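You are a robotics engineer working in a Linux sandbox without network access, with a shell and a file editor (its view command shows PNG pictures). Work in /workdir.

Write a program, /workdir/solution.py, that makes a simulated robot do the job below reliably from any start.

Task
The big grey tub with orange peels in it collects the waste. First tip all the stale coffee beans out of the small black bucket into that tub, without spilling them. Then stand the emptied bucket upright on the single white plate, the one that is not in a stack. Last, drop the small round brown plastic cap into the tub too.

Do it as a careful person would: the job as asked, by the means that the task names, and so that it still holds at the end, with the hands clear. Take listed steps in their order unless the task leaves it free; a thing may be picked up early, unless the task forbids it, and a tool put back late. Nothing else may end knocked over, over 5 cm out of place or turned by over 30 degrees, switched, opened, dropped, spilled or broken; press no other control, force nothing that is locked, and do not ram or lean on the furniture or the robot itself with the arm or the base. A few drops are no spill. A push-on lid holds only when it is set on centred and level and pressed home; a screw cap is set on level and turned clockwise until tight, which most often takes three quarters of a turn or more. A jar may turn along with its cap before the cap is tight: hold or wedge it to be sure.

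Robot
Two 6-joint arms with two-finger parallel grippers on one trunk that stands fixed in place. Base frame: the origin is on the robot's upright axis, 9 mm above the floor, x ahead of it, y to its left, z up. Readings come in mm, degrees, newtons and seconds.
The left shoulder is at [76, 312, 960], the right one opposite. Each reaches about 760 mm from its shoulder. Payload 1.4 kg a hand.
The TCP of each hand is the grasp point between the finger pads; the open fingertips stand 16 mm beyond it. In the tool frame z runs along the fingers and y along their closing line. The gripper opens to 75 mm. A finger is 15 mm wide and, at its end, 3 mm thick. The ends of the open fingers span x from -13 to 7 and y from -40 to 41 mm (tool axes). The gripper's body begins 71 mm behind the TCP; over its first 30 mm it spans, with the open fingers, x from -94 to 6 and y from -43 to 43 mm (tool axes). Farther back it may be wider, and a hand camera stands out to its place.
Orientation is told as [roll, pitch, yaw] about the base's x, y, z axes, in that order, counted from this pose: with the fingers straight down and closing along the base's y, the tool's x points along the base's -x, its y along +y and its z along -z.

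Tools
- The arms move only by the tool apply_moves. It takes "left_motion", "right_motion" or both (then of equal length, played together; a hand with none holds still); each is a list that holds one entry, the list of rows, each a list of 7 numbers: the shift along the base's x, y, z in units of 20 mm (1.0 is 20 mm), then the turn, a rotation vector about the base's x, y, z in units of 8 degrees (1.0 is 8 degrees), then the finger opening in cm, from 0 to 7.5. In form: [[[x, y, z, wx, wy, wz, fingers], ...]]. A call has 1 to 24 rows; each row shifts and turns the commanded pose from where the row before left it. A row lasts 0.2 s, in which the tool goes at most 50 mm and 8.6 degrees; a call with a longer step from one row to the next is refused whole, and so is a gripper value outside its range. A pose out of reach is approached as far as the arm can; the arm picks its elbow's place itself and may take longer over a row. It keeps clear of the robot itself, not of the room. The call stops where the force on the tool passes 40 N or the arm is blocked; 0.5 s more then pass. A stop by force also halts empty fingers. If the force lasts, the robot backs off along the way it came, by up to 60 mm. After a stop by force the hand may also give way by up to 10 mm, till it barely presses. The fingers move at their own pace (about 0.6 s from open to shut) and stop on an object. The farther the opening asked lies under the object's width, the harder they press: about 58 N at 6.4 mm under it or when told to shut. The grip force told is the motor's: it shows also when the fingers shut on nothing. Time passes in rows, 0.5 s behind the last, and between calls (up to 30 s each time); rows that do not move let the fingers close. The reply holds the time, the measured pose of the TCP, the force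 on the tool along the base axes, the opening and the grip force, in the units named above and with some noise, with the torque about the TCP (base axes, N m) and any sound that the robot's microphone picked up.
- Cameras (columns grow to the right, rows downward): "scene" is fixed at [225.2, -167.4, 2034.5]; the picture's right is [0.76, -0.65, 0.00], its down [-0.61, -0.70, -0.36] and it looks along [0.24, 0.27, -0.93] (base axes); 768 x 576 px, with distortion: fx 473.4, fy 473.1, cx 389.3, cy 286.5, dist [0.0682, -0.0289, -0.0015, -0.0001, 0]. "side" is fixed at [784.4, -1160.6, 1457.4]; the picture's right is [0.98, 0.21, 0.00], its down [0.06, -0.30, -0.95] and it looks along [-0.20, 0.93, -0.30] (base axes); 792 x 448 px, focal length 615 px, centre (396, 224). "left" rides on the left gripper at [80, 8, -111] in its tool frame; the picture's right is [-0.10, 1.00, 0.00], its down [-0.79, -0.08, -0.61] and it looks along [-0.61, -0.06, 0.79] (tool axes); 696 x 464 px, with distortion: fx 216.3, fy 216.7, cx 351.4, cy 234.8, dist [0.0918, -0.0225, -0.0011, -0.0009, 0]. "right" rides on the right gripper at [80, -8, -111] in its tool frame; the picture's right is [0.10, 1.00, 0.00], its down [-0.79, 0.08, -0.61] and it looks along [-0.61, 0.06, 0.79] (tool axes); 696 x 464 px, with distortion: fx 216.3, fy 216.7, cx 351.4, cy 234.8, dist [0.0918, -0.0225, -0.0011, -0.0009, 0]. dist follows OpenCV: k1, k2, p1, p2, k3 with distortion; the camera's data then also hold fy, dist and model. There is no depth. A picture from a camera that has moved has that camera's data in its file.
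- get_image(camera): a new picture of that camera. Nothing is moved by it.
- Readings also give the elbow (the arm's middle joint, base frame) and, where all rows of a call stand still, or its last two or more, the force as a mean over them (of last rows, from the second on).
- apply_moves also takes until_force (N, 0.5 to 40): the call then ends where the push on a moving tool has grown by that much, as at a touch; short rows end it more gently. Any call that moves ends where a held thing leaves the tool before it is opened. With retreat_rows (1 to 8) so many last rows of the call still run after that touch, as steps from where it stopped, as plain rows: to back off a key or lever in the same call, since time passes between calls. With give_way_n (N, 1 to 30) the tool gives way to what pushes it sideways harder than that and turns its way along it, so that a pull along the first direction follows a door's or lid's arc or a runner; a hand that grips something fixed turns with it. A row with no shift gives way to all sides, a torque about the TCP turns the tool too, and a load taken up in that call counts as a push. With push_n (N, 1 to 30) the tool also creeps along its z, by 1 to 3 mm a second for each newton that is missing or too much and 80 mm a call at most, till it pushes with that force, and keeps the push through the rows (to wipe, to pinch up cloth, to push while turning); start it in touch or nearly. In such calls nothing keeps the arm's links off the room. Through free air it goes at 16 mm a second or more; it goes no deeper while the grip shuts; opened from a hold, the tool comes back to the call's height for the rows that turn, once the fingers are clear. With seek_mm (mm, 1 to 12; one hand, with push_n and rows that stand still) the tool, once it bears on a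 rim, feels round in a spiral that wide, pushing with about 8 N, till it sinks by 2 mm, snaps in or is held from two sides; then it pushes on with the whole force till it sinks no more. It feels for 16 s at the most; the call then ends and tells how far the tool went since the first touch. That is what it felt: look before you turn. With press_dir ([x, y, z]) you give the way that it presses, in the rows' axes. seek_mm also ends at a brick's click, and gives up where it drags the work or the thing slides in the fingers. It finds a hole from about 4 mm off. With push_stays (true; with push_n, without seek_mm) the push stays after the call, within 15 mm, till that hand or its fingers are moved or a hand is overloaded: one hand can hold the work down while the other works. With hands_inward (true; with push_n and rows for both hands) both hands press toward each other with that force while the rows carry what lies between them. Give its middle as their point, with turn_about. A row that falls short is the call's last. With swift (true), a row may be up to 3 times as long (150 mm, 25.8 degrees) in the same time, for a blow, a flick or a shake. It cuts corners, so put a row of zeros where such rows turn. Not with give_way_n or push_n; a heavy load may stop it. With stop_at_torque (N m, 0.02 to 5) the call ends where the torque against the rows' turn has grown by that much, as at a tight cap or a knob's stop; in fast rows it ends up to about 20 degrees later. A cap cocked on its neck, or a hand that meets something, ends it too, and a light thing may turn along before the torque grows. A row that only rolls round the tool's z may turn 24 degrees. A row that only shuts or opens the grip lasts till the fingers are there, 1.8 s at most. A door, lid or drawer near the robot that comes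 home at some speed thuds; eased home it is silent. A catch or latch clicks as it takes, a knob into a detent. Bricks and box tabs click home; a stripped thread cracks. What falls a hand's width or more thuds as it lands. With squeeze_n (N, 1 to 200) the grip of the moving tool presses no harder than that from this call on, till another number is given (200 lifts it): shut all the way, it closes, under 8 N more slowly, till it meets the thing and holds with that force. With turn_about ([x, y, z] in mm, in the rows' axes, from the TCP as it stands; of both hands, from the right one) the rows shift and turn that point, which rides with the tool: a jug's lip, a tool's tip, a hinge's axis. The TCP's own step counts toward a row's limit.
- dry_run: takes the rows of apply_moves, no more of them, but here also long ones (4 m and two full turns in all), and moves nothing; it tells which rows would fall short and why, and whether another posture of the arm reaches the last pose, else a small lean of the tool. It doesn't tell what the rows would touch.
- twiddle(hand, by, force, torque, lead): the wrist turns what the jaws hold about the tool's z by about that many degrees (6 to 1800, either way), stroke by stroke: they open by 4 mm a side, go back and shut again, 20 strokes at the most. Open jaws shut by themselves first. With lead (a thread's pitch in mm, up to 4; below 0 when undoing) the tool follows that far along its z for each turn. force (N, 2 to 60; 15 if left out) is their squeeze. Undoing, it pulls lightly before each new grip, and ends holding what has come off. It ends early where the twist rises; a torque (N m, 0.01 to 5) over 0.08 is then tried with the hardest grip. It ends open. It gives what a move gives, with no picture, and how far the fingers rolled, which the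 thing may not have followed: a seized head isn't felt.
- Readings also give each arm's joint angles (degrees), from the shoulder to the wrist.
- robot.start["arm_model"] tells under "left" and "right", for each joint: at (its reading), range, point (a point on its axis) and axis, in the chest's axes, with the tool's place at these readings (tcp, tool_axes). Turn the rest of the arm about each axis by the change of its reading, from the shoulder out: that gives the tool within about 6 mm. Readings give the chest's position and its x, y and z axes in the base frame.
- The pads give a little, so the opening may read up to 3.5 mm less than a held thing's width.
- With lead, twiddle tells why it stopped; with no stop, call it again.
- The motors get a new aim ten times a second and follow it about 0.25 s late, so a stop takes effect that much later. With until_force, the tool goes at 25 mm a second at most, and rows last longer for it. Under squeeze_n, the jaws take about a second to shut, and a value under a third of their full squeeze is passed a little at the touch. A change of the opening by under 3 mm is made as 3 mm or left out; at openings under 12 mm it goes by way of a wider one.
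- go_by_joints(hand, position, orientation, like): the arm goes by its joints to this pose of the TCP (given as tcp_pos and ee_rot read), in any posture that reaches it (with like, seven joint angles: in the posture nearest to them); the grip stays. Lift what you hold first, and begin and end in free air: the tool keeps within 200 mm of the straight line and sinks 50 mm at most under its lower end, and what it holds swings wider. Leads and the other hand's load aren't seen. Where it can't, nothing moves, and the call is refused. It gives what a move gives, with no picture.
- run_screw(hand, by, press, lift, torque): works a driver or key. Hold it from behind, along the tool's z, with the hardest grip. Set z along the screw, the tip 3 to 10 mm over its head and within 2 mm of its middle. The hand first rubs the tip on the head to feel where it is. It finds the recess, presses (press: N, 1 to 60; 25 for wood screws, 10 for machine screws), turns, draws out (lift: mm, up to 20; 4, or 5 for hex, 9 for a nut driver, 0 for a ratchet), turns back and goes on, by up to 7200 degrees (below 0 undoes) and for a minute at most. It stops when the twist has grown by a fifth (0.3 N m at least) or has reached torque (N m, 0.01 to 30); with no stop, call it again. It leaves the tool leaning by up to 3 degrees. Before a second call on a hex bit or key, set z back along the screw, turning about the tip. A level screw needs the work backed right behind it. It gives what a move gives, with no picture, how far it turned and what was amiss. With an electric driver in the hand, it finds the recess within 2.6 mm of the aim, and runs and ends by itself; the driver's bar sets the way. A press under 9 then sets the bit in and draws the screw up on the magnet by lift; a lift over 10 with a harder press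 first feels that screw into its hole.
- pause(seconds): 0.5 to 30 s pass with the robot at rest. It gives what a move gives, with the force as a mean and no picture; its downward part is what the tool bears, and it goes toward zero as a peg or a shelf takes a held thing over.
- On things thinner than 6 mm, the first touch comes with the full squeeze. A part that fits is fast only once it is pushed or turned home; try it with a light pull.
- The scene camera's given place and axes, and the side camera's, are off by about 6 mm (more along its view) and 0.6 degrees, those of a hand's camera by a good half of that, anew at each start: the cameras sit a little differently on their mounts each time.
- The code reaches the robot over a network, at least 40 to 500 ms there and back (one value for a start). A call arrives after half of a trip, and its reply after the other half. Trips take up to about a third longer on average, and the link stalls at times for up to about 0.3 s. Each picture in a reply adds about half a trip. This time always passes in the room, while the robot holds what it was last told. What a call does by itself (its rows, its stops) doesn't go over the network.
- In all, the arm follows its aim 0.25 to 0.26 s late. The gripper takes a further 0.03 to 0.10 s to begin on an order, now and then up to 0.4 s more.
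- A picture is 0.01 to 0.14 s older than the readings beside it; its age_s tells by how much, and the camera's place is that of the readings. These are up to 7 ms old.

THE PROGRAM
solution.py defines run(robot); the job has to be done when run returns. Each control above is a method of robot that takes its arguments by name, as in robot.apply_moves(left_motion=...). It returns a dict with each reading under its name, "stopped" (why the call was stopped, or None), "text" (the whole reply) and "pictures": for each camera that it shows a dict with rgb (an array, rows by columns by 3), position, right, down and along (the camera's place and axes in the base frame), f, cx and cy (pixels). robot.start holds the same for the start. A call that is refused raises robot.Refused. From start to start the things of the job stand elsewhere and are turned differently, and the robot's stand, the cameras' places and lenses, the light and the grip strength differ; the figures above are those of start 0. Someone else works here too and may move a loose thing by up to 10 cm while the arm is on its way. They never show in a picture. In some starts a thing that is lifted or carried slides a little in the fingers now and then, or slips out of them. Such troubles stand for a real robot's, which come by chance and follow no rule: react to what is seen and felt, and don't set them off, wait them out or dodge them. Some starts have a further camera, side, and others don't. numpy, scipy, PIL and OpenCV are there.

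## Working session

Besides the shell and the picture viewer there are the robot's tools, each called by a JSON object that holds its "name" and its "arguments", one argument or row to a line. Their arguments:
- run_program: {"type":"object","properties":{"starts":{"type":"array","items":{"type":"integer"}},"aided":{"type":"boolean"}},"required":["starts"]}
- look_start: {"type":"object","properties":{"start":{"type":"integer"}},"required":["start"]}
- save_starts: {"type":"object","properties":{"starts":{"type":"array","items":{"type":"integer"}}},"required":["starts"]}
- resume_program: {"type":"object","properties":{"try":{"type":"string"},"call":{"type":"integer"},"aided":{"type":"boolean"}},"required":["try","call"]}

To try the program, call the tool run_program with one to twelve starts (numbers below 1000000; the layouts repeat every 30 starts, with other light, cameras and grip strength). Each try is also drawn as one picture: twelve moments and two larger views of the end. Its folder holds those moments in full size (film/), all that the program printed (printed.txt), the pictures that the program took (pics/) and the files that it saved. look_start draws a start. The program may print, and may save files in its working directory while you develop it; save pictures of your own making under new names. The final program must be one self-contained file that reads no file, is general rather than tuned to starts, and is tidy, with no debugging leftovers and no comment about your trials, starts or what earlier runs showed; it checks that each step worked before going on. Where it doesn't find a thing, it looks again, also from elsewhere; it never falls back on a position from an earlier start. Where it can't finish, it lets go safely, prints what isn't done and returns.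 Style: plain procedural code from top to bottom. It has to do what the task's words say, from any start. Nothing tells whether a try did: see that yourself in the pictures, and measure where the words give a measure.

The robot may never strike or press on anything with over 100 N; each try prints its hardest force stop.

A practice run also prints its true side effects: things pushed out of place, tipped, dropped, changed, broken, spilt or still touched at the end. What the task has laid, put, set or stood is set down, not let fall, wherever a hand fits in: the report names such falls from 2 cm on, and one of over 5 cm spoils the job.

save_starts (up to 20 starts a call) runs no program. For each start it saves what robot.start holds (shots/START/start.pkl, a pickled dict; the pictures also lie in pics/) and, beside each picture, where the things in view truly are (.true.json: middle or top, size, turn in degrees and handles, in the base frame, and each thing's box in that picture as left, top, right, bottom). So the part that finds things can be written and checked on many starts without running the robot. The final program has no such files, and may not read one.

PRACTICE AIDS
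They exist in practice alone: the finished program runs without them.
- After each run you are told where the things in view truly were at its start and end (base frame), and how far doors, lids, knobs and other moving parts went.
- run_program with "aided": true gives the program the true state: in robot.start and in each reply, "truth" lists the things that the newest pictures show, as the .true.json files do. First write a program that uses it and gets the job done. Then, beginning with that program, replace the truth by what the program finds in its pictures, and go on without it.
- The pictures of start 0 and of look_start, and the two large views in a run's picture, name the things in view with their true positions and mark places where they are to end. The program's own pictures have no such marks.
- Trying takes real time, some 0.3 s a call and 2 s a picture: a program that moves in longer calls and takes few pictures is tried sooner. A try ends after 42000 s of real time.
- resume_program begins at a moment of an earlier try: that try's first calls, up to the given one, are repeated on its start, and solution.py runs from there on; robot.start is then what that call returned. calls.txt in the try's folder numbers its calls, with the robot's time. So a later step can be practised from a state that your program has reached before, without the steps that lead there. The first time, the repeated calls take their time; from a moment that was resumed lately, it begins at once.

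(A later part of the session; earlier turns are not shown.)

```bash
cd /workdir && sed -n '150,260p' runs/030_start8/log.txt | cut -c1-200; ls runs/030_start8 runs/030_start8/film runs/030_start8/pics | head -120
```

```text
cap plan right [ 490.8 -110.7  886.7] [ 31.3  13.8 -94. ]
  mv 203.6 right [ 465.2 -125.5 1106.2] err [ 1.9 -2.7  4.5] [ 0.4 -0.7  0.3] F [-7.4, -3.5, -7.7] w 68.4 [23 17 61 63 89 -1]
  mv 206.3 right [ 474.2 -117.6  945.3] err [1.7 1.1 3.6] [ 0.1  0.  -0.1] F [-8.2, -3.4, -1.9] w 68.4 [24 32 72 57 90  0]
  pic right ([582.0, -361.0, 939.0], 0, [880.0, 998.0]) ([490.0, -103.0, 880.0], 0, [871.0, 889.0])
fit 18 cap right [ 490.7 -104.4  886.5] moved [-3.8  4.7 -0.2] tilt [-1.4  0.8] match 0.36
  mv 208.6 right [ 484.1 -109.1  913. ] err [-2.9 -3.1 -3.5] [-0.2  1.   0. ] F [-6.4, -2.9, -1.7] w 68.4 [24 36 71 53 90  0]
  pic right ([582.0, -361.0, 939.0], 0, [880.0, 998.0]) ([490.0, -103.0, 880.0], 0, [871.0, 889.0])
fit 19 cap right [ 490.8 -103.2  886. ] moved [ 0.1  1.1 -0.5] tilt [-1.  -0.1] match 0.34
  mv 210.8 right [ 490.  -102.4  912.8] err [2.9 2.4 2.8] [ 0.2 -1.   0.3] F [-1.5, -1.0, 1.7] w 68.4 [25 36 72 51 90  1]
  mv 212.6 right [ 486.9 -104.3  895.9] err [-0.2  0.5 -0.1] [ 0.1 -0.2 -0.1] F [1.3, 0.9, 2.1] w 68.4 [25 37 75 48 90  1]
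   down 0 [0.4 0.8 7. ] [0.1, 0.1, 1.7] ([582.0, -361.0, 939.0], 0, [880.0, 998.0])
   down 0 [-0.5 -0.3  2.8] [0.3, 0.5, 1.6] ([582.0, -361.0, 939.0], 0, [880.0, 998.0])
   down 1 [-0.4  0.1  2.4] [-1.0, 0.5, 3.0] ([582.0, -361.0, 939.0], 0, [880.0, 998.0])
   down 2 [-0.3  0.   2.3] [1.3, 1.0, 6.3] ([582.0, -361.0, 939.0], 0, [880.0, 998.0])
  fingers right 0 38.5 16.0 [ 486.4 -105.   888.6]
  mv 222.4 right [ 469.8 -112.3  927.5] err [  1.    0.6 -13.5] [-0.7  1.1 -0.1] F [-0.8, -0.1, -2.0] w 38.5 [25 33 74 55 90  1]
  mv 225.0 right [ 461.5 -116.7 1100.9] err [ 1.8  0.2 -0.1] [0.1 0.2 0. ] F [4.5, 1.0, 1.8] w 38.5 [25 18 62 63 90  1]
  mv 229.4 right [ 534.1 -178.5  953.4] err [-2.1  1.5 11.7] [ 0.3 -1.2  0.2] F [-6.5, -2.5, -1.1] w 38.5 [14 35 66 53 90  0]
  mv 231.4 right [ 552.  -175.8  910.3] err [-3.6 -0.7 -0.4] [-0.3  0.7 -0.1] F [-7.8, -1.8, -1.4] w 38.5 [14 42 64 50 90  0]
  mv 233.1 right [ 559.5 -173.7  901.4] err [3.9 1.4 4.7] [ 0.  -0.4 -0.1] F [1.2, -0.1, 0.2] w 38.5 [14 43 64 47 90  0]
   down 0 [2.5 0.6 8.4] [6.7, 1.3, 3.6] ([582.0, -361.0, 939.0], 0, [880.0, 998.0])
   down 1 [2.4 0.5 8. ] [6.2, 1.7, 5.9] ([582.0, -361.0, 939.0], 0, [880.0, 998.0])
   down 2 [2.2 0.2 8.1] [3.9, 2.4, 5.2] ([582.0, -361.0, 939.0], 0, [880.0, 998.0])
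   down 3 [2.2 0.2 8.1] [7.8, 2.2, 7.4] ([582.0, -361.0, 939.0], 0, [880.0, 998.0])
   down 4 [2.5 0.3 7.2] [3.3, 1.3, 7.4] ([582.0, -361.0, 939.0], 0, [880.0, 998.0])
   down 5 [3.1 0.3 6.2] [3.9, 0.9, 7.4] ([582.0, -361.0, 939.0], 0, [880.0, 998.0])
  fingers right 68.0 68.4 0.0 [ 552.1 -176.7  893.5]
  mv 243.7 right [ 551.  -177.8  924.7] err [-1.1 -1.1 -3.8] [-0.2  0.9  0. ] F [-5.5, -2.2, -2.2] w 68.4 [14 40 64 51 90  0]
  fingers right 68.0 68.4 0.0 [ 550.9 -177.9  924.4]
  fingers right 0 0.0 0.1 [ 550.6 -178.   925.1]
  fingers right 44.0 43.6 0.2 [ 550.6 -178.   925.1]
  mv 260.4 right [ 453.5 -201.9 1091.1] err [ 4.   1.2 -7.6] [-0.3  0.9  0.1] F [-2.5, -1.2, -4.9] w 43.6 [14 24 49 82 90  0]
  mv 264.9 right [ 235.2 -517.  1165.7] err [-4.8 -2.5  5.7] [-0.4 -0.2  0.1] F [-2.4, 2.6, -5.6] w 43.6 [-52 -21  88  65  89  -1]
  pic scene ([582.0, -361.0, 939.0], 0, [880.0, 998.0]) ([555.0, -176.0, 880.0], 0, [871.0, 889.0])
found tub {'rim': array([ 686.,  260., 1040.]), 'yaw': np.float64(-3.0)} [('fit', 0.34), ('tub', 0.66)]
found bucket None [('tub', 0.66), ('bucket', 0.55)]
found plate [ 584. -348.  902.] [('bucket', 0.55), ('plate', 0.42)]
found cap [ 562.  -170.   892.6] [('plate', 0.42), ('cap', 0.28)]
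  pic scene ([582.0, -361.0, 939.0], 0, [880.0, 998.0]) ([555.0, -176.0, 880.0], 0, [871.0, 889.0])
found bucket None [('cap', 0.28), ('bucket', 0.56)]
  mv 273.9 left [ 377.   159.2 1164. ] err [-0.2  7.1  4. ] [-0.4 -0.6  0.7] F [-4.6, 1.9, -7.5] w 34.2 [ 21  -1  69  70  81 -10]
  pic left ([582.0, -361.0, 939.0], 0, [880.0, 998.0]) ([555.0, -176.0, 880.0], 0, [871.0, 889.0])
  pic left ([582.0, -361.0, 939.0], 0, [880.0, 998.0]) ([555.0, -176.0, 880.0], 0, [871.0, 889.0])
fit 20 bucket left [ 594.3 -381.8  970.3] moved [ -1.8  -2.3 -27.7] tilt [ 3.  -0.6] match 0.67
  mv 280.0 left [ 238.5  509.7 1158.3] err [-1.5 -4.8 -1.7] [-0.6  0.4 -0.7] F [-0.2, 2.2, 2.9] w 34.2 [-50 -21  89  65  90   0]
cap plan right [ 556.6 -182.   886.7] [ 41.1   9.8 -90.6]
  mv 285.1 right [ 527.5 -188.4 1102.8] err [0.1 0.5 1.1] [ 0.3 -1.   0. ] F [-9.2, -1.9, -7.1] w 67.7 [14 21 60 55 90  0]
  mv 287.7 right [ 537.4 -185.5  944. ] err [0.3 1.1 2.3] [-0.1  0.1 -0. ] F [-11.5, -3.0, -3.0] w 67.7 [14 37 65 53 90  0]
  pic right ([582.0, -361.0, 939.0], 0, [880.0, 998.0]) ([555.0, -176.0, 880.0], 0, [871.0, 889.0])
fit 21 cap right [ 557.8 -177.8  884.5] moved [-2.7  3.3 -2.2] tilt [-0.8 -0. ] match 0.37
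  mv 290.0 right [ 551.  -180.5  915. ] err [-2.9 -1.8  0.5] [-0.1  0.4  0.1] F [-7.5, -1.5, -0.9] w 67.7 [14 41 64 50 90  0]
  pic right ([582.0, -361.0, 939.0], 0, [880.0, 998.0]) ([555.0, -176.0, 880.0], 0, [871.0, 889.0])
fit 22 cap right [ 557.9 -175.2  884.1] moved [ 0.1  2.6 -0.4] tilt [-0.5 -0.8] match 0.36
  mv 292.2 right [ 555.9 -176.2  909.6] err [ 1.9 -0.1  1.5] [ 0.3 -0.1 -0.1] F [-1.7, -0.7, 1.0] w 67.7 [14 42 64 49 90  1]
  mv 293.9 right [ 556.2 -175.   895.7] err [2.2 1.1 1.6] [-0.  -0.3 -0.1] F [-5.0, -1.7, 0.5] w 67.7 [14 42 67 46 90  1]
   down 0 [0.4 0.5 5.2] [6.0, 0.8, 2.2] ([582.0, -361.0, 939.0], 0, [880.0, 998.0])
   down 1 [1.1 0.1 4.1] [1.6, 0.2, 3.5] ([582.0, -361.0, 939.0], 0, [880.0, 998.0])
   down 2 [1.1 0.1 3.8] [5.4, 0.5, 5.7] ([582.0, -361.0, 939.0], 0, [880.0, 998.0])
  fingers right 0 38.5 16.0 [ 555.3 -176.9  888.2]
  mv 302.4 right [ 533.1 -181.5  931.5] err [-1.4 -0.7 -7.6] [-0.5  1.1  0. ] F [-7.0, -0.8, -2.5] w 38.5 [14 37 67 52 91  1]
  mv 305.2 right [ 528.2 -180.4 1097.7] err [ 3.4  2.7 -1.4] [0.1 0.3 0.2] F [7.1, 1.6, 2.3] w 38.5 [14 22 58 57 90  1]
  mv 310.2 right [581.8 -38.7 954.8] err [-1.9 -1.6 13.1] [ 1.  -1.3 -0.3] F [-11.6, -5.7, -3.9] w 38.5 [26 44 56 38 90  0]
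  mv 312.4 right [599.  -28.8 908.5] err [-2.5 -0.7 -2.2] [-0.2  0.6  0. ] F [-8.0, -4.2, -1.3] w 38.5 [27 54 49 38 90  0]
  mv 314.0 right [602.8 -27.  898. ] err [1.3 1.1 1.3] [ 0.  -0.1 -0.1] F [2.3, 2.3, 1.3] w 38.5 [27 54 50 35 90  0]
   down 1 [ 1.7  0.9 11. ] [5.4, 2.1, 4.5] ([582.0, -361.0, 939.0], 0, [880.0, 998.0])
   down 2 [ 1.8  0.8 10.9] [4.9, 3.2, 6.4] ([582.0, -361.0, 939.0], 0, [880.0, 998.0])
   down 3 [ 2.1  1.1 10.4] [6.0, 3.5, 5.7] ([582.0, -361.0, 939.0], 0, [880.0, 998.0])
   down 0 [3.2 2.  8.5] [9.1, 4.4, 6.4] ([582.0, -361.0, 939.0], 0, [880.0, 998.0])
   down 1 [4.1 1.3 7.8] [8.8, 3.5, 5.8] ([582.0, -361.0, 939.0], 0, [880.0, 998.0])
   down 2 [3.7 2.5 6.7] [4.9, 2.6, 5.6] ([582.0, -361.0, 939.0], 0, [880.0, 998.0])
  fingers right 68.0 68.4 0.0 [600.4 -28.3 890.1]
  mv 323.8 right [596.2 -30.1 915.1] err [ -4.2  -1.8 -10. ] [-0.7  1.4  0.1] F [0.5, -0.5, -0.8] w 68.4 [27 52 52 37 90  0]
  mv 324.9 right [599.8 -28.7 920.9] err [-0.6 -0.4 -4.2] [-0.2  0.4  0. ] F [-4.0, -2.8, -0.6] w 68.4 [27 52 51 36 90  0]
  fingers right 68.0 68.4 0.1 [599.7 -28.4 921. ]
  fingers right 0 0.0 2.5 [601.1 -29.4 920.6]
  fingers right 44.0 44.3 0.0 [601.2 -29.5 920.6]
  mv 341.6 right [ 508.2  -76.5 1092.5] err [ 2.4  1.2 -6.2] [-0.4  0.7 -0. ] F [-0.8, -0.1, -3.4] w 44.3 [26 30 46 63 90  0]
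  mv 348.3 right [ 235.3 -513.1 1165.8] err [-4.7  1.4  5.8] [-0.7 -0.2  0. ] F [0.5, 2.9, -4.7] w 44.3 [-51 -22  88  65  90  -1]
  pic scene ([582.0, -361.0, 939.0], 0, [880.0, 998.0]) ([607.0, -27.0, 880.0], 0, [871.0, 889.0])
found cap [614.  -22.  892.6] [('fit', 0.36), ('cap', 0.3)]
cap plan left [607.4 -30.6 889.7] [ 60.5 -36.6 -70.7]
  mv 356.5 left [ 578.7  -13.5 1105.9] err [-3.   1.6  1.2] [-0.1  0.2  0.1] F [-12.5, 5.8, -6.3] w 68.4 [31 35 50 32 90  0]
  mv 359.1 left [594.5 -23.4 951.1] err [ 4.2 -3.1  6.4] [-0.6 -0.9 -0.1] F [1.1, -0.9, 1.0] w 68.4 [31 53 43 38 90  0]
  mv 360.2 left [590.9 -20.2 941.3] err [ 0.6  0.1 -3.4] [ 0.2  0.3 -0.1] F [6.9, -5.6, 2.5] w 68.4 [31 53 45 37 90  0]
  pic left ([582.0, -361.0, 939.0], 0, [880.0, 998.0]) ([607.0, -27.0, 880.0], 0, [871.0, 889.0])
fit 23 cap left [614.1 -29.9 883.7] moved [ 3.3  2.8 -6. ] tilt [-0.   0.1] match 0.24
  mv 362.6 left [608.2 -25.8 915.9] err [-2.5  2.   2.2] [ 0.  -0.1  0.1] F [5.1, -3.6, 1.6] w 68.4 [31 59 40 36 90  0]
  pic left ([582.0, -361.0, 939.0], 0, [880.0, 998.0]) ([607.0, -27.0, 880.0], 0, [871.0, 889.0])
fit 24 cap left [614.4 -31.3 885. ] moved [ 0.2 -1.4  1.3] tilt [-0.4 -2.4] match 0.17
fit 25 cap left [614.5 -31.2 884.9] moved [ 0.4 -1.3  1.2] tilt [ 0.8 -1.2] match 0.17
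Setback: the left hand does not see the cap where it should be
  mv 367.1 left [ 514.9   30.9 1085.6] err [  2.3  -0.8 -16.1] [0.4 1.3 0.1] F [-1.3, 0.7, -3.0] w 68.4 [30 34 44 58 90  0]
  mv 374.0 left [ 236.9  513.1 1167.9] err [-3.1 -1.4  7.9] [ 0.4  0.2 -0.4] F [-0.2, -3.4, -6.0] w 68.4 [-50 -21  87  66  90  -1]
  pic scene ([582.0, -361.0, 939.0], 0, [880.0, 998.0]) ([607.0, -27.0, 880.0], 0, [871.0, 889.0])
found tub {'rim': array([ 683.,  266., 1040.]), 'yaw': np.float64(-6.0)} [('fit', 0.17), ('tub', 0.67)]
found bucket None [('tub', 0.67), ('bucket', 0.56)]
found plate [ 584. -348.  902.] [('bucket', 0.56), ('plate', 0.43)]
found cap [614.  -22.  892.6] [('plate', 0.43), ('cap', 0.3)]
  pic scene ([582.0, -361.0, 939.0], 0, [880.0, 998.0]) ([607.0, -27.0, 880.0], 0, [871.0, 889.0])
found bucket None [('cap', 0.3), ('bucket', 0.54)]
  mv 382.8 left [ 380.4  153.9 1161.8] err [3.2 1.8 1.8] [-0.5 -0.9  0.6] F [-5.6, 1.7, -7.0] w 68.4 [ 22  -1  70  69  81 -10]
  pic left ([582.0, -361.0, 939.0], 0, [880.0, 998.0]) ([607.0, -27.0, 880.0], 0, [871.0, 889.0])
  pic left ([582.0, -361.0, 939.0], 0, [880.0, 998.0]) ([607.0, -27.0, 880.0], 0, [871.0, 889.0])
fit 26 bucket left [ 598.7 -381.3  969.6] moved [  4.3   0.5 -28.4] tilt [ 3.  -0.7] match 0.66
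  mv 389.0 left [ 237.1  510.8 1158.1] err [-2.9 -3.7 -1.9] [-0.2  0.1 -0.6] F [1.8, -1.6, 1.4] w 68.4 [-50 -22  90  64  89   0]
specks 11352.0
onplate [ 590. -354. 1006.] [ 584. -348.  902.]
cap plan left [607.  -31.6 889.7] [ 73.6 -21.3 -64.3]
  mv 396.9 left [ 575.1  -18.6 1107.5] err [-3.1  4.7  2.8] [ 0.2  0.7 -0.4] F [-8.3, 6.0, -5.6] w 68.4 [ 36  33  57  24 108   8]
  mv 399.5 left [590.2 -27.3 948.4] err [ 2.4 -1.3  3.7] [ 0.1 -1.1  0.2] F [-5.3, 2.8, 0.3] w 68.4 [ 35  49  55  27 105  12]
  pic left ([582.0, -361.0, 939.0], 0, [880.0, 998.0]) ([607.0, -27.0, 880.0], 0, [871.0, 889.0])
runs/030_start8:
calls.txt
film
film.png
fit01.jpg
fit01.pkl
fit02.jpg
fit02.pkl
fit03.jpg
fit03.pkl
fit04.jpg
fit04.pkl
fit05.jpg
fit05.pkl
fit06.jpg
fit06.pkl
fit07.jpg
fit07.pkl
fit08.jpg
fit08.pkl
fit09.jpg
fit09.pkl
fit10.jpg
fit10.pkl
fit11.jpg
fit11.pkl
fit12.jpg
fit12.pkl
fit13.jpg
fit13.pkl
fit14.jpg
fit14.pkl
fit15.jpg
fit15.pkl
fit16.jpg
fit16.pkl
fit17.jpg
fit17.pkl
fit18.jpg
fit18.pkl
fit19.jpg
fit19.pkl
fit20.jpg
fit20.pkl
fit21.jpg
fit21.pkl
fit22.jpg
fit22.pkl
fit23.jpg
fit23.pkl
fit24.jpg
fit24.pkl
fit25.jpg
fit25.pkl
fit26.jpg
fit26.pkl
fit27.jpg
fit27.pkl
fit28.jpg
fit28.pkl
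fit29.jpg
fit29.pkl
fit30.jpg
fit30.pkl
fit31.jpg
fit31.pkl
fit32.jpg
fit32.pkl
fit33.jpg
fit33.pkl
fit34.jpg
fit34.pkl
fit35.jpg
fit35.pkl
fit36.jpg
fit36.pkl
fit37.jpg
fit37.pkl
fit38.jpg
fit38.pkl
fit39.jpg
fit39.pkl
fit40.jpg
fit40.pkl
fit41.jpg
fit41.pkl
fit42.jpg
fit42.pkl
fit43.jpg
fit43.pkl
fit44.jpg
fit44.pkl
fit45.jpg
fit45.pkl
fit46.jpg
fit46.pkl
log.txt
pics
printed.txt
solution.py

runs/030_start8/film:
00_0s.png
01_47s.png
02_84s.png
03_136s.png
04_167s.png
05_247s.png
06_317s.png
07_413s.png
08_453s.png
09_496s.png
10_537s.png
11_589s.png

runs/030_start8/pics:
000_left.json
000_left.png
000_right.json
000_right.png
```

```bash
cd /workdir && cat src/b_scene.py src/c_hand.py src/e_move.py src/z_dev.py build.py
```

```text
# ---------------------------------------------------------------- the scene camera

def top_view(picture, height, step):
    """The picture redrawn on a level plane: colours, the plane's points, and which of them are in view."""
    x, y = np.meshgrid(np.arange(200, 1050, step), np.arange(-700, 800, step), indexing="ij")
    points = np.stack([x, y, np.full(x.shape, height)], axis=-1)
    pixels = project(picture, points).astype(np.float32)
    rgb = cv2.remap(picture["rgb"].astype(np.float32), pixels, None, cv2.INTER_LINEAR,
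                    borderMode=cv2.BORDER_REPLICATE)
    return rgb, points, in_view(picture, pixels)


def in_view(picture, pixels):
    rows, columns = picture["rgb"].shape[:2]
    return np.all((pixels > 2) & (pixels < [columns - 3, rows - 3]), axis=-1)


def sight_line(picture, points, height):
    """Where the camera's lines of sight to these points pass this height."""
    sight = picture["position"] - points
    return points + sight * (height - points[..., 2:]) / sight[..., 2:]


def lightness(rgb):
    return np.log(rgb.astype(np.float32).mean(axis=2) + 20)


def edge_field(image, blur, faint):
    """Direction in which the image rises, of length near 1 on any edge that is more than faint."""
    field = np.stack(np.gradient(cv2.GaussianBlur(image, (0, 0), blur)), axis=-1)
    return field / np.sqrt((field ** 2).sum(axis=-1, keepdims=True) + faint ** 2)


def correlate(image, offsets, weights):
    """At each pixel, the weighted mean of the image over these offsets."""
    cells = np.round(offsets).astype(int)
    reach = np.abs(cells).max()
    kernel = np.zeros((2 * reach + 1, 2 * reach + 1), np.float32)
    np.add.at(kernel, tuple((cells + reach).T), weights / len(cells))
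    return cv2.filter2D(image.astype(np.float32), -1, kernel, borderType=cv2.BORDER_CONSTANT)


def round_match(field, offsets):
    """How well each pixel is the middle of a round outline that is brighter outside than inside."""
    normals = unit(offsets)
    return sum(correlate(field[..., i], offsets, normals[:, i]) for i in range(2))


def disc_mean(image, radius):
    kernel = cv2.getStructuringElement(cv2.MORPH_ELLIPSE, (2 * int(radius) + 1,) * 2).astype(np.float32)
    return cv2.filter2D(image.astype(np.float32), -1, kernel / kernel.sum())


def peak(score, points, near=None):
    """The best score and its place, within the distance that a thing may have been moved from near."""
    if near is not None:
        score = score * (apart(points, near) < 135)
    cell = np.unravel_index(np.argmax(score), score.shape)
    return float(score[cell]), points[cell]


def balanced(rgb):
    """Colours with the camera's cast taken out."""
    lit = rgb[(rgb.mean(axis=2) > 40) & (rgb.max(axis=2) < 240)].astype(np.float32)
    return rgb / np.median(lit / lit.mean(axis=1, keepdims=True), axis=0)


def warmth(rgb):
    """0 for grey, rising toward 1 for brown and orange."""
    red, _, blue = np.moveaxis(cv2.GaussianBlur(balanced(rgb), (0, 0), 0.8), 2, 0)
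    return (red - blue) / (red + blue + 30)


def find_bucket(picture, floor, near=None):
    """Middle of the rim of the upright bucket that stands at this height."""
    rgb, points, seen = top_view(picture, floor + BUCKET_HEIGHT, 2.0)
    field = edge_field(lightness(rgb), 1.0, 0.04) * seen[..., None]
    circle = ring(180)[:, :2]
    outline = sum(round_match(field, circle * radius / 2.0) for radius in (BUCKET_RADIUS, BUCKET_RADIUS - 7)) / 2
    grey = rgb.mean(axis=2)
    inside, around = disc_mean(grey, 25), correlate(grey, circle * 48, np.ones(len(circle)))
    score, place = peak(outline * (inside < 0.7 * around), points, near)
    LOG.append(("bucket", score))  # DEV
    return place if score > (0.58 if near is None else 0.4) else None


def find_plate(picture, floor, near, bucket):
    """Middle of the white plate whose outline has its true size on the worktop, as no stack's top has."""
    rgb, points, seen = top_view(picture, floor + PLATE_HEIGHT, 2.0)
    if bucket is not None:
        for height in bucket[2] - np.array([0, 20, 40]):
            seen &= apart(sight_line(picture, points, height), bucket) > BUCKET_RADIUS + 8
    field = edge_field(lightness(rgb), 1.0, 0.05) * seen[..., None]
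    oval = ring(240) * [*PLATE_HALF / 2.0, 0]
    outline = np.max([-round_match(field, (oval @ turn("z", yaw))[:, :2]) for yaw in range(0, 180, 20)], axis=0)
    score, place = peak(outline, points, near)
    LOG.append(("plate", score))  # DEV
    return place if score > 0.3 else None


def find_tub(picture, floor):
    """Middle of the rim and yaw of the bluish grey tub that has orange peel on its floor."""
    rgb, points, seen = top_view(picture, floor + 20, 3.0)
    orange = (warmth(rgb) > 0.5) & (rgb[..., 0] > 100) & seen
    peel = points[cv2.morphologyEx(orange.astype(np.uint8), cv2.MORPH_OPEN, np.ones((3, 3), np.uint8)) > 0]
    if len(peel) < 100:
        return None
    peel = peel[apart(peel, np.median(peel, axis=0)) < 190][:, :2]
    rgb, points, seen = top_view(picture, floor + TUB_HEIGHT, 3.0)
    shade = edge_field(lightness(rgb), 0.8, 0.04) * seen[..., None]
    tint = edge_field(np.minimum(warmth(rgb), 0.06), 0.8, 0.006) * seen[..., None]
    run_along = np.linspace(-0.9, 0.9, 100)
    best_score, best = 0.25, None
    for yaw in np.arange(-90, 90, 1.5):
        axes = turn("z", yaw)[:2, :2].T
        low, high = np.percentile(peel @ axes.T, [4, 96], axis=0)
        middles = points[..., :2] @ axes.T
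        holds_peel = np.all((middles > high - TUB_HALF + 75) & (middles < low + TUB_HALF - 75), axis=-1)
        if not holds_peel.any():
            continue
        outline = 0
        for i, sign in ((0, 1), (0, -1), (1, 1), (1, -1)):
            outward = sign * axes[i].astype(np.float32)
            side = outward * (TUB_HALF[i] - 1) + np.outer(run_along, axes[1 - i]) * TUB_HALF[1 - i]
            brighter, warmer = shade @ outward, tint @ outward
            evidence = np.maximum(np.maximum(brighter, -0.8 * brighter), warmer) ** 3
            # The far side counts less, since a shelf's edge may hide it and pass for it.
            outline = outline + correlate(evidence, side / 3.0, np.full(100, 0.25 - 0.17 * outward[0]))
        score, place = peak(cv2.GaussianBlur(outline, (0, 0), 1.0) * holds_peel, points)
        if score > best_score:
            best_score, best = score, {"rim": place, "yaw": yaw}
    LOG.append(("tub", best_score))  # DEV
    return best


def tub_gap(tub, points):
    """How far points lie outside the tub's rim as seen from above; negative inside it."""
    beyond = np.abs((points - tub["rim"]) @ turn("z", tub["yaw"]))[..., :2] - TUB_HALF
    return np.linalg.norm(np.maximum(beyond, 0), axis=-1) + np.minimum(beyond.max(axis=-1), 0)


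def find_cap(picture, floor, tub):
    """Middle of the small brown spot outside the tub."""
    rgb, points, seen = top_view(picture, floor + 0.7 * CAP_HEIGHT, 2.0)
    warm = warmth(rgb) * seen * (tub_gap(tub, sight_line(picture, points, floor + TUB_HEIGHT)) > 0)
    around = correlate(np.maximum(warm, 0), ring(60)[:, :2] * (CAP_RADIUS + 10) / 2.0, np.ones(60))
    score, place = peak(disc_mean(warm, CAP_RADIUS / 2.0) - 2 * around, points)
    LOG.append(("cap", score))  # DEV
    return place if score > 0.12 else None


def speckled_area(picture, tub):
    """Square millimetres of the tub's floor that are covered by small dark specks."""
    rgb, points, seen = top_view(picture, WORKTOP + 5, 2.0)
    specks = cv2.morphologyEx(cv2.GaussianBlur(lightness(rgb), (0, 0), 0.8), cv2.MORPH_BLACKHAT, np.ones((15, 15)))
    peel = cv2.dilate(((warmth(rgb) > 0.4) & (rgb[..., 0] > 100)).astype(np.uint8), np.ones((9, 9), np.uint8))
    return 4.0 * np.sum((specks > 0.2) & (peel == 0) & (tub_gap(tub, points) < -75) & seen)


def find_glasses(picture, floor):
    """Points at which there is green glass."""
    rgb, points, seen = top_view(picture, floor + 70, 4.0)
    red, green, blue = np.moveaxis(cv2.GaussianBlur(balanced(rgb), (0, 0), 1.5), 2, 0)
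    tinted = ((green - red) / (green + red + 30) > 0.03) & (green > blue) & seen
    return points[cv2.morphologyEx(tinted.astype(np.uint8), cv2.MORPH_OPEN, np.ones((4, 4), np.uint8)) > 0]


# ---------------------------------------------------------------- the hand cameras

def visible_edges(shape, eye):
    """Points on the visible edges of a round thing, with each edge's direction and its way outward.

    The thing's origin is the middle of its top; eye is the camera's place in the thing's axes.
    """
    radial = ring(72)
    tangent = np.cross(UP, radial)
    edges = []
    for index, ((r_top, z_top), (r_foot, z_foot)) in enumerate(shape["walls"]):
        r_eye = r_top + (eye[2] - z_top) * (r_top - r_foot) / (z_top - z_foot)
        facing = radial @ eye > r_eye
        circles = [(r_foot, z_foot, facing)]
        if index == 0:
            circles += [(r, 0.0, (facing & (r == shape["top"][0])) | (eye[2] > 8)) for r in shape["top"]]
        edges += [np.stack([radial * r + z * UP, tangent, radial], axis=1)[shown] for r, z, shown in circles]
        for side in (-1, 1):
            out = turn("z", bearing(eye) + side * np.degrees(np.arccos(min(r_eye / np.hypot(*eye[:2]), 1))))[:, 0]
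            top, foot = out * r_top + z_top * UP, out * r_foot + z_foot * UP
            edges.append([[point, unit(top - foot), out] for point in np.linspace(top, foot, 14)[1:-1]])
    edges = np.concatenate(edges)
    points, (r_brim, z_brim) = edges[:, 0], shape["walls"][0][1]
    share = (z_brim - points[:, 2]) / (eye[2] - points[:, 2] + 1e-9)
    under_brim = (points[:, 2] < z_brim) & (eye[2] > z_brim)
    return edges[~(under_brim & (apart(points + share[:, None] * (eye - points), UP) < r_brim))]


def clear_of_gripper(picture, tcp, axes, opening):
    """Mask of the pixels in a hand's picture that show neither its fingers nor its body."""
    mask = np.zeros(picture["rgb"].shape[:2], np.uint8)
    mask[3:-3, 3:-3] = 1
    parts = [[(x, y, z) for x in (-94, 7) for y in (-45, 45) for z in (-58, -110)]]
    for side in (-1, 1):
        corners = ((7, -1, 17), (7, 5, 17), (-7, -1, 17), (8, -1, -62), (8, 26, -62), (8, 26, -48), (-90, -1, -55))
        parts.append([(x, side * (opening / 2 + y), z) for x, y, z in corners])
    for part in parts:
        pixels = project(picture, tcp + np.array(part) @ axes.T).astype(np.int32)
        cv2.fillConvexPoly(mask, cv2.convexHull(pixels), 0)
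    return cv2.erode(mask, np.ones((5, 5), np.uint8)) > 0


def fit_outline(picture, field, usable, shape, top, axes, spread, tilt_spread):
    """Pose of a round thing whose edges best match the picture's, searched round a guess.

    Returns the middle of its top, its axes and the match from 0 to 1.
    """
    directions = ring(24)[:, :2].astype(np.float32)
    rising = np.moveaxis(field @ directions.T, 2, 0)
    evidence = np.maximum(rising, -0.9 * rising) ** 5 * usable
    last_pixel = np.array(usable.shape[::-1]) - 1
    rng = np.random.default_rng(0)
    scale = np.array([spread] * 3 + [tilt_spread] * 2)
    poses = rng.normal(size=(6000, 5))
    for blur in (5.0, 3.0, 1.6, 0.8):
        square = np.ones((2 * int(blur) + 1,) * 2)
        widened = [cv2.dilate(cv2.GaussianBlur(image, (0, 0), 0.5 + blur / 4), square) for image in evidence]
        maps = np.stack([cv2.GaussianBlur(image, (0, 0), blur) for image in widened])
        for _ in range(5):
            tops = top + poses[:, :3] * spread
            turns = axes @ spin(np.pad(poses[:, 3:] * tilt_spread, ((0, 0), (0, 1))))
            middle, middle_axes = tops.mean(axis=0), turns.mean(axis=0)
            edges = visible_edges(shape, (picture["position"] - middle) @ middle_axes)
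            points, runs, outs = np.moveaxis(edges @ middle_axes.T, 1, 0)
            pixels = project(picture, middle + points)
            normal = (project(picture, middle + points + runs) - pixels)[:, ::-1] * [1, -1]
            normal *= np.sign(((project(picture, middle + points + outs) - pixels) * normal).sum(axis=1))[:, None]
            bins = np.argmax(normal[:, ::-1] @ directions.T, axis=1)
            pixels = project(picture, tops[:, None] + edges[:, 0] @ turns.transpose(0, 2, 1))
            u, v = np.moveaxis(np.clip(np.round(pixels), 0, last_pixel).astype(int), 2, 0)
            shown = usable[v, u]
            match = (maps[bins, v, u] * shown).sum(axis=1) / np.maximum(shown.sum(axis=1), 0.7 * len(edges))
            order = np.argsort(0.002 * (poses ** 2).sum(axis=1) - match)[:60]
            best = poses[order]
            poses = np.vstack([best, rng.choice(best, 700) + rng.multivariate_normal(
                np.zeros(5), 0.3 * np.cov(best.T) + np.diag((0.15 * blur / scale) ** 2), 700)])
    LOG.append(("fit", match[order[0]], pixels[order[0]], shown[order[0]]))  # DEV
    return tops[order[:20]].mean(axis=0), turns[order[0]], match[order[0]]


# ---------------------------------------------------------------- moving

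def pose_of(job, hand):
    return np.array(job.reading[hand + "_tcp_pos"]), turn("xyz", job.reading[hand + "_ee_rot"]) @ FINGERS_DOWN


def width_of(job, hand):
    return job.reading[hand + "_gripper_width"]


def over_tub(job, hand, margin):
    return job.tub is not None and tub_gap(job.tub, pose_of(job, hand)[0] - job.shift[hand]) < -margin


def send(job, hand, steps, **options):
    """Play steps of shift and turn, up to the first that is out of reach; a call that is stopped is a trouble."""
    rows = [[*map(float, step[:3] / 20), *map(float, step[3:] / 8), job.opening[hand] / 10] for step in steps]
    for first in range(0, len(rows), 24):
        try:
            job.reading = job.robot.apply_moves(**{hand + "_motion": [rows[first:first + 24]]}, **options)
        except job.robot.Refused as refusal:
            raise Trouble(refusal) from refusal
        dev_reply(job, hand)  # DEV
        if job.reading["stopped"]:
            raise Trouble(job.reading["stopped"])
        if "out of reach" in job.reading["text"]:
            break


def move(job, hand, poses, pace=28.0, turn_pace=6.5):
    """Go through poses. Steps count from the measured pose, so the arm's present sag is made up for."""
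    steps = []
    for (tcp, axes), (next_tcp, next_axes) in zip([pose_of(job, hand)] + poses, poses):
        shift, rotation = next_tcp - tcp, Rotation.from_matrix(next_axes @ axes.T).as_rotvec(degrees=True)
        count = int(max(np.linalg.norm(shift) / pace, np.linalg.norm(rotation) / turn_pace)) + 1
        steps += [np.append(shift, rotation) / count] * count
    send(job, hand, steps)
    dev_err(job, hand, poses[-1])  # DEV
    if np.linalg.norm(pose_of(job, hand)[0] - poses[-1][0]) > 60:
        raise Trouble(f"the {hand} hand fell short of its aim")


def settle(job, hand, pose, within=3.0, pace=12.0, rounds=5):
    """Go to a pose and work off what the soft joints leave."""
    for _ in range(rounds):
        move(job, hand, [pose], pace, 4)
        if np.linalg.norm(pose_of(job, hand)[0] - pose[0]) < within:
            break


def set_fingers(job, hand, opening, **options):
    job.opening[hand] = opening
    send(job, hand, [np.zeros(6)], **options)
    print("  fingers", hand, opening, width_of(job, hand), job.reading[hand + "_grip_force"], pose_of(job, hand)[0])  # DEV


def nudge(job, hand, shifts):
    send(job, hand, [np.append(shift, np.zeros(3)) for shift in shifts])


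def shake(job, hand):
    nudge(job, hand, np.outer([20, -20, 20, -20, 20, -20, 0, 0, 0], UP))


def ease_down(job, hand, pose):
    """Lower the hand to a pose in small steps; the joints would overshoot on a long one."""
    for _ in range(10):
        miss = pose[0] - pose_of(job, hand)[0]
        print("   ease", -miss)  # DEV
        if miss[2] > -2:
            break
        nudge(job, hand, [np.clip(0.6 * miss, -4, 4)])


def touch_down(job, hand, pose):
    """Lower the hand in small steps till it bears on something at about this pose, then take the pressure off."""
    move(job, hand, [raised(pose, 0, 24)], 8, 3)
    move(job, hand, [raised(pose, 0, 10)], 4, 3)
    stalls = 0
    for _ in range(18):
        before = pose_of(job, hand)[0]
        nudge(job, hand, [np.append((pose[0] - before)[:2] / 2, -4)])
        above = pose_of(job, hand)[0][2] - pose[0][2]
        stalls = stalls + 1 if before[2] - pose[0][2] - above < 1.5 else 0
        print("   down", stalls, pose_of(job, hand)[0] - pose[0], job.reading[hand + "_wrist_force"], dev_truth(job.reading, "table bin"))  # DEV
        # Well above the expected height, a short stall is only the joints' friction.
        if stalls >= (2 if above < 7 else 5):
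            break
    nudge(job, hand, [4 * stalls * UP])


def swing_to(job, hand, azimuth):
    """Poses that draw the arm in and swing it round to an azimuth."""
    now = posture(hand, *pose_of(job, hand))[0]
    return [perch(hand, a) for a in np.linspace(now, azimuth, 2 + int(abs(azimuth - now) / 25))]


def reach_out(job, hand, pose):
    move(job, hand, swing_to(job, hand, posture(hand, *pose)[0]) + [pose])


def park(job, hand):
    """Take a hand up and out of the scene camera's view of the work."""
    tcp, axes = pose_of(job, hand)
    azimuth = 50 if hand == "left" else -50
    if np.linalg.norm(tcp - perch(hand, azimuth)[0]) < 30:
        return
    stretch = max(apart(tcp, ARM_BASE[hand]) - 245, 0)
    rise = WORKTOP + job.shift[hand][2] + TUB_HEIGHT + np.interp(stretch, (100, 200), (-20, 70)) - tcp[2]
    if rise > 25:
        back = min(stretch, (0.2 if over_tub(job, hand, 0) else 0.6) * rise)
        move(job, hand, [raised((tcp, axes), back, rise)], 20)
    move(job, hand, swing_to(job, hand, azimuth))


# ---------------------------------------------------------------- looking

def take_picture(job, camera):
    return dev_picture(job, camera)  # DEV
    return job.robot.get_image(camera=camera)["pictures"][camera]


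def find(job, picture, name):
    if name == "tub":
        return find_tub(picture, WORKTOP)
    if name == "bucket":
        return find_bucket(picture, WORKTOP)
    if name == "plate":
        return find_plate(picture, WORKTOP, job.plate, job.bucket)
    return job.tub and find_cap(picture, WORKTOP, job.tub)


def note_things(job, picture, names):
    """Note where a picture shows the named things; returns the names of those that it does not show."""
    missing = []
    for name in names:
        found = find(job, picture, name)
        dev_found(job, name, found)  # DEV
        if found is None:
            missing.append(name)
        else:
            setattr(job, name, found)
    return missing


def look_from(job, hand, names):
    """Note where a hand's camera shows the named things; returns the names of those that it does not show."""
    tcp, axes = lookout(hand)
    reach_out(job, hand, (tcp, axes))
    picture = take_picture(job, hand)
    ahead = raised((tcp, axes), -300, WORKTOP + BUCKET_HEIGHT - tcp[2])[0]
    with suppress(Trouble):
        rim, _ = sight_bucket(job, hand, ahead if job.bucket is None else job.bucket, np.eye(3), 45, 2, 0.52)
        if "bucket" in names:
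            job.bucket = np.append(rim[:2], WORKTOP + BUCKET_HEIGHT)
            names = [name for name in names if name != "bucket"]
        # The bucket serves as a landmark that sets the camera's axes right.
        fix = Rotation.align_vectors([job.bucket - picture["position"]], [rim - picture["position"]])[0]
        picture = {**picture, **{axis: fix.apply(picture[axis]) for axis in ("right", "down", "along")}}
    park(job, hand)
    return note_things(job, picture, names)


def look_again(job, missing):
    """Look for things once more from above, then with each hand's camera."""
    missing = note_things(job, take_picture(job, "scene"), missing)
    for hand in ARM_BASE:
        if missing:
            missing = look_from(job, hand, missing)
    if missing:
        raise Trouble(f"the {missing[0]} is not to be seen")


def survey(job):
    """Find all things afresh and note which are hidden from above; returns the picture from there."""
    picture = take_picture(job, "scene")
    job.glasses = find_glasses(picture, WORKTOP)
    job.unseen = note_things(job, picture, ["tub", "bucket", "plate", "cap"])
    needed = [name for name in job.unseen if name in ("tub", "bucket") or getattr(job, name) is None]
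    if needed:
        look_again(job, needed)
    return picture


def sight_bucket(job, hand, rim, axes, spread, tilt_spread, least_match):
    """The bucket's rim and axes as a hand's camera shows them, in the terms of that hand's readings."""
    picture = take_picture(job, hand)
    tcp, tool = pose_of(job, hand)
    usable = clear_of_gripper(picture, tcp, tool, width_of(job, hand))
    field = edge_field(lightness(picture["rgb"]), 1.2, 0.02)
    best_match, best = least_match, None
    for widen in (1, 1.6, 2.5):
        found, found_axes, match = fit_outline(picture, field, usable, BUCKET, rim, axes,
                                               spread * widen, tilt_spread * widen)
        dev_fit(job, hand, picture, "bucket", rim, axes, spread, tilt_spread, found, found_axes, match)  # DEV
        grip = (tcp - found) @ found_axes
        wall_between_fingers = 55 < np.hypot(*grip[:2]) < 82 and abs(grip[2] + 10) < 35
        if match > best_match and (wall_between_fingers or job.load[hand] != "bucket"):
            best_match, best = match + 0.03, (found, found_axes)
        if best_match > 0.55:
            break
    if best is None:
        raise Trouble(f"the {hand} hand does not see the bucket where it should be")
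    return best


def sight_hold(job, hand):
    """Note the held bucket's rim and axes in the tool's frame; returns how far the fingertips reach below the rim."""
    if width_of(job, hand) < 1.5:
        raise Trouble("the bucket has left the fingers")
    tcp, axes = pose_of(job, hand)
    rim, bucket_axes = sight_bucket(job, hand, tcp + axes @ job.hold[0], axes @ job.hold[1], 8, 5, 0.22)
    job.hold = (rim - tcp) @ axes, axes.T @ bucket_axes
    dev_hold(job, hand, job.hold)  # DEV
    return (job.hold[0] - [6, 0, 16]) @ job.hold[1][:, 2]


def sight_cap(job, hand, top, spread):
    """The middle of the cap's top as a hand's camera shows it, in the terms of that hand's readings."""
    picture = take_picture(job, hand)
    usable = clear_of_gripper(picture, *pose_of(job, hand), width_of(job, hand))
    field = edge_field(-np.minimum(warmth(picture["rgb"]), 0.3), 1.0, 0.03)
    for widen in (1, 2):
        found, _, match = fit_outline(picture, field, usable, CAP, top, np.eye(3), spread * widen, 3)
        dev_fit(job, hand, picture, "cap", top, np.eye(3), spread, 3, found, _, match)  # DEV
        if match > 0.2 and np.linalg.norm(found - top) < 4 * spread:
            return found
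    raise Trouble(f"the {hand} hand does not see the cap where it should be")


import pickle
LOG = []
SEEN = set()
COUNT = [0]
np.set_printoptions(precision=1, suppress=True, linewidth=200)
_print = print
_out = []
def print(*a):
    with open('log.txt', 'a') as f: _print(*a, file=f)
    if isinstance(a[0], str) and a[0][:1].isupper(): _print(*a)
def dev_truth(r, name):
    t = [t for t in r.get('truth', []) if t['name'] == name]
    return (t[0]['centre'], t[0].get('tilt'), t[0].get('foot_top_z')) if t else ''
def dev_reply(job, hand):
    r = job.reading
    for k in r:
        if k not in job.robot.start and 'allow' not in k and 'mean' not in k and 'tcp' not in k and '_' not in k and 'chest' not in k and k != 'time': print('  !!', r['time'], k, r[k])
    if any(w in r['text'] for w in ('sound', 'heard', 'microphone')): print('  snd', r['time'], [l for l in r['text'].splitlines() if any(w in l for w in ('sound', 'heard', 'microphone'))])
def dev_err(job, hand, pose):
    q, Q = pose_of(job, hand); r = job.reading
    print('  mv', r['time'], hand, q, 'err', q - pose[0], Rotation.from_matrix(Q @ pose[1].T).as_rotvec(degrees=True), 'F', r[hand + '_wrist_force'], 'w', width_of(job, hand), np.round(r[hand + '_joint angles']).astype(int)[[0, 1, 3, 4, 5, 6]])
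def dev_picture(job, camera):
    r = job.robot.get_image(camera=camera)
    job.last = r
    print('  pic', camera, dev_truth(r, 'table bin'), dev_truth(r, 'lid'))
    return r['pictures'][camera]
def dev_found(job, name, found):
    print('found', name, found, [(n, round(float(v), 2)) for n, v, *_ in LOG[-2:]])
def dev_fit(job, hand, picture, name, top, axes, spread, tilt, found, found_axes, match):
    COUNT[0] += 1
    print('fit', COUNT[0], name, hand, found, 'moved', found - top, 'tilt', np.degrees(found_axes[:2, 2]), 'match %.2f' % match)
    im = (255 * (picture['rgb'][:, :, ::-1] / 255.) ** .65).astype(np.uint8).copy()
    for q, s in zip(*LOG[-1][2:]):
        if s: cv2.circle(im, tuple(q.round().astype(int)), 1, (0, 0, 255), -1)
    cv2.imwrite('fit%02d.jpg' % COUNT[0], im[::-1, ::-1])
    pickle.dump(dict(picture=picture, name=name, hand=hand, top=top, axes=axes, spread=spread, tilt=tilt, found=found, found_axes=found_axes, match=match, pose=pose_of(job, hand), width=width_of(job, hand)), open('fit%02d.pkl' % COUNT[0], 'wb'))
def dev_hold(job, hand, hold):
    print('hold', hand, hold[0], 'up', (hold[1][:, 2] * 100).round(), 'depth %.1f' % ((hold[0] - [6, 0, 16]) @ hold[1][:, 2]), 'w', width_of(job, hand))
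import glob,sys
final=len(sys.argv)>1
s=''.join(open(f).read() for f in sorted(glob.glob('src/*.py')) if not(final and 'z_dev' in f))
if final: s=''.join(l for l in s.splitlines(True) if '# DEV' not in l)
open('solution.py','w').write(s)
```

```bash
cd /workdir && python3 -c "
import cv2,numpy as np
ims=[cv2.imread(f'runs/030_start8/fit{n:02d}.jpg') for n in (22,23,24,27,28,29)]
cv2.imwrite('v/a.jpg',np.vstack([np.hstack(ims[:2]),np.hstack(ims[2:4]),np.hstack(ims[4:])]))
"; grep -n "^fit.*cap" runs/030_start8/log.txt; grep -h "^fit.*cap" runs/0[12]*/log.txt | awk '{print $NF}' | sort | uniq -c
```

```text
154:fit 18 cap right [ 490.7 -104.4  886.5] moved [-3.8  4.7 -0.2] tilt [-1.4  0.8] match 0.36
157:fit 19 cap right [ 490.8 -103.2  886. ] moved [ 0.1  1.1 -0.5] tilt [-1.  -0.1] match 0.34
199:fit 21 cap right [ 557.8 -177.8  884.5] moved [-2.7  3.3 -2.2] tilt [-0.8 -0. ] match 0.37
202:fit 22 cap right [ 557.9 -175.2  884.1] moved [ 0.1  2.6 -0.4] tilt [-0.5 -0.8] match 0.36
235:fit 23 cap left [614.1 -29.9 883.7] moved [ 3.3  2.8 -6. ] tilt [-0.   0.1] match 0.24
238:fit 24 cap left [614.4 -31.3 885. ] moved [ 0.2 -1.4  1.3] tilt [-0.4 -2.4] match 0.17
239:fit 25 cap left [614.5 -31.2 884.9] moved [ 0.4 -1.3  1.2] tilt [ 0.8 -1.2] match 0.17
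261:fit 27 cap left [615.2 -27.9 884.6] moved [ 4.3  4.8 -5.1] tilt [-0.4 -0.4] match 0.27
264:fit 28 cap left [616.1 -29.5 885.8] moved [ 0.9 -1.7  1.1] tilt [ 0.6 -1. ] match 0.19
265:fit 29 cap left [616.3 -29.7 885.7] moved [ 1.1 -1.8  1.1] tilt [-0.2 -1. ] match 0.19
287:fit 31 cap left [614.9 -27.5 884.9] moved [ 4.   5.2 -4.8] tilt [0.  0.5] match 0.28
290:fit 32 cap left [615.7 -28.9 886.2] moved [ 0.8 -1.4  1.3] tilt [ 0.7 -0.6] match 0.18
291:fit 33 cap left [617.1 -29.6 885.4] moved [ 2.2 -2.2  0.5] tilt [ 1.2 -0.6] match 0.18
313:fit 35 cap left [614.8 -27.5 884.7] moved [ 4.   5.2 -5.1] tilt [-0.3  0.5] match 0.27
316:fit 36 cap left [617.1 -29.5 885.4] moved [ 2.3 -2.   0.8] tilt [-0.   1.4] match 0.18
317:fit 37 cap left [622.  -31.8 882.6] moved [ 7.2 -4.3 -2.1] tilt [2.8 1.9] match 0.18
340:fit 39 cap left [615.  -27.7 884.2] moved [ 4.1  5.  -5.6] tilt [-0.1  0.8] match 0.28
343:fit 40 cap left [616.3 -29.4 886.1] moved [ 1.3 -1.7  1.9] tilt [-0.1 -0.9] match 0.18
344:fit 41 cap left [622.1 -32.  882.5] moved [ 7.1 -4.3 -1.7] tilt [4.9 0.2] match 0.18
367:fit 43 cap left [614.7 -27.4 884.8] moved [ 3.8  5.3 -4.9] tilt [-0.7  2.4] match 0.28
370:fit 44 cap left [622.9 -32.2 882.1] moved [ 8.3 -4.8 -2.7] tilt [5.2 0.8] match 0.18
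371:fit 45 cap left [625.3 -33.3 880.9] moved [10.6 -5.9 -3.9] tilt [6.  0.3] match 0.19
      2 0.26
      4 0.27
      2 0.28
      2 0.30
      5 0.31
     10 0.32
     12 0.33
     24 0.34
     19 0.35
     11 0.36
      7 0.37
      7 0.38
      3 0.39
```

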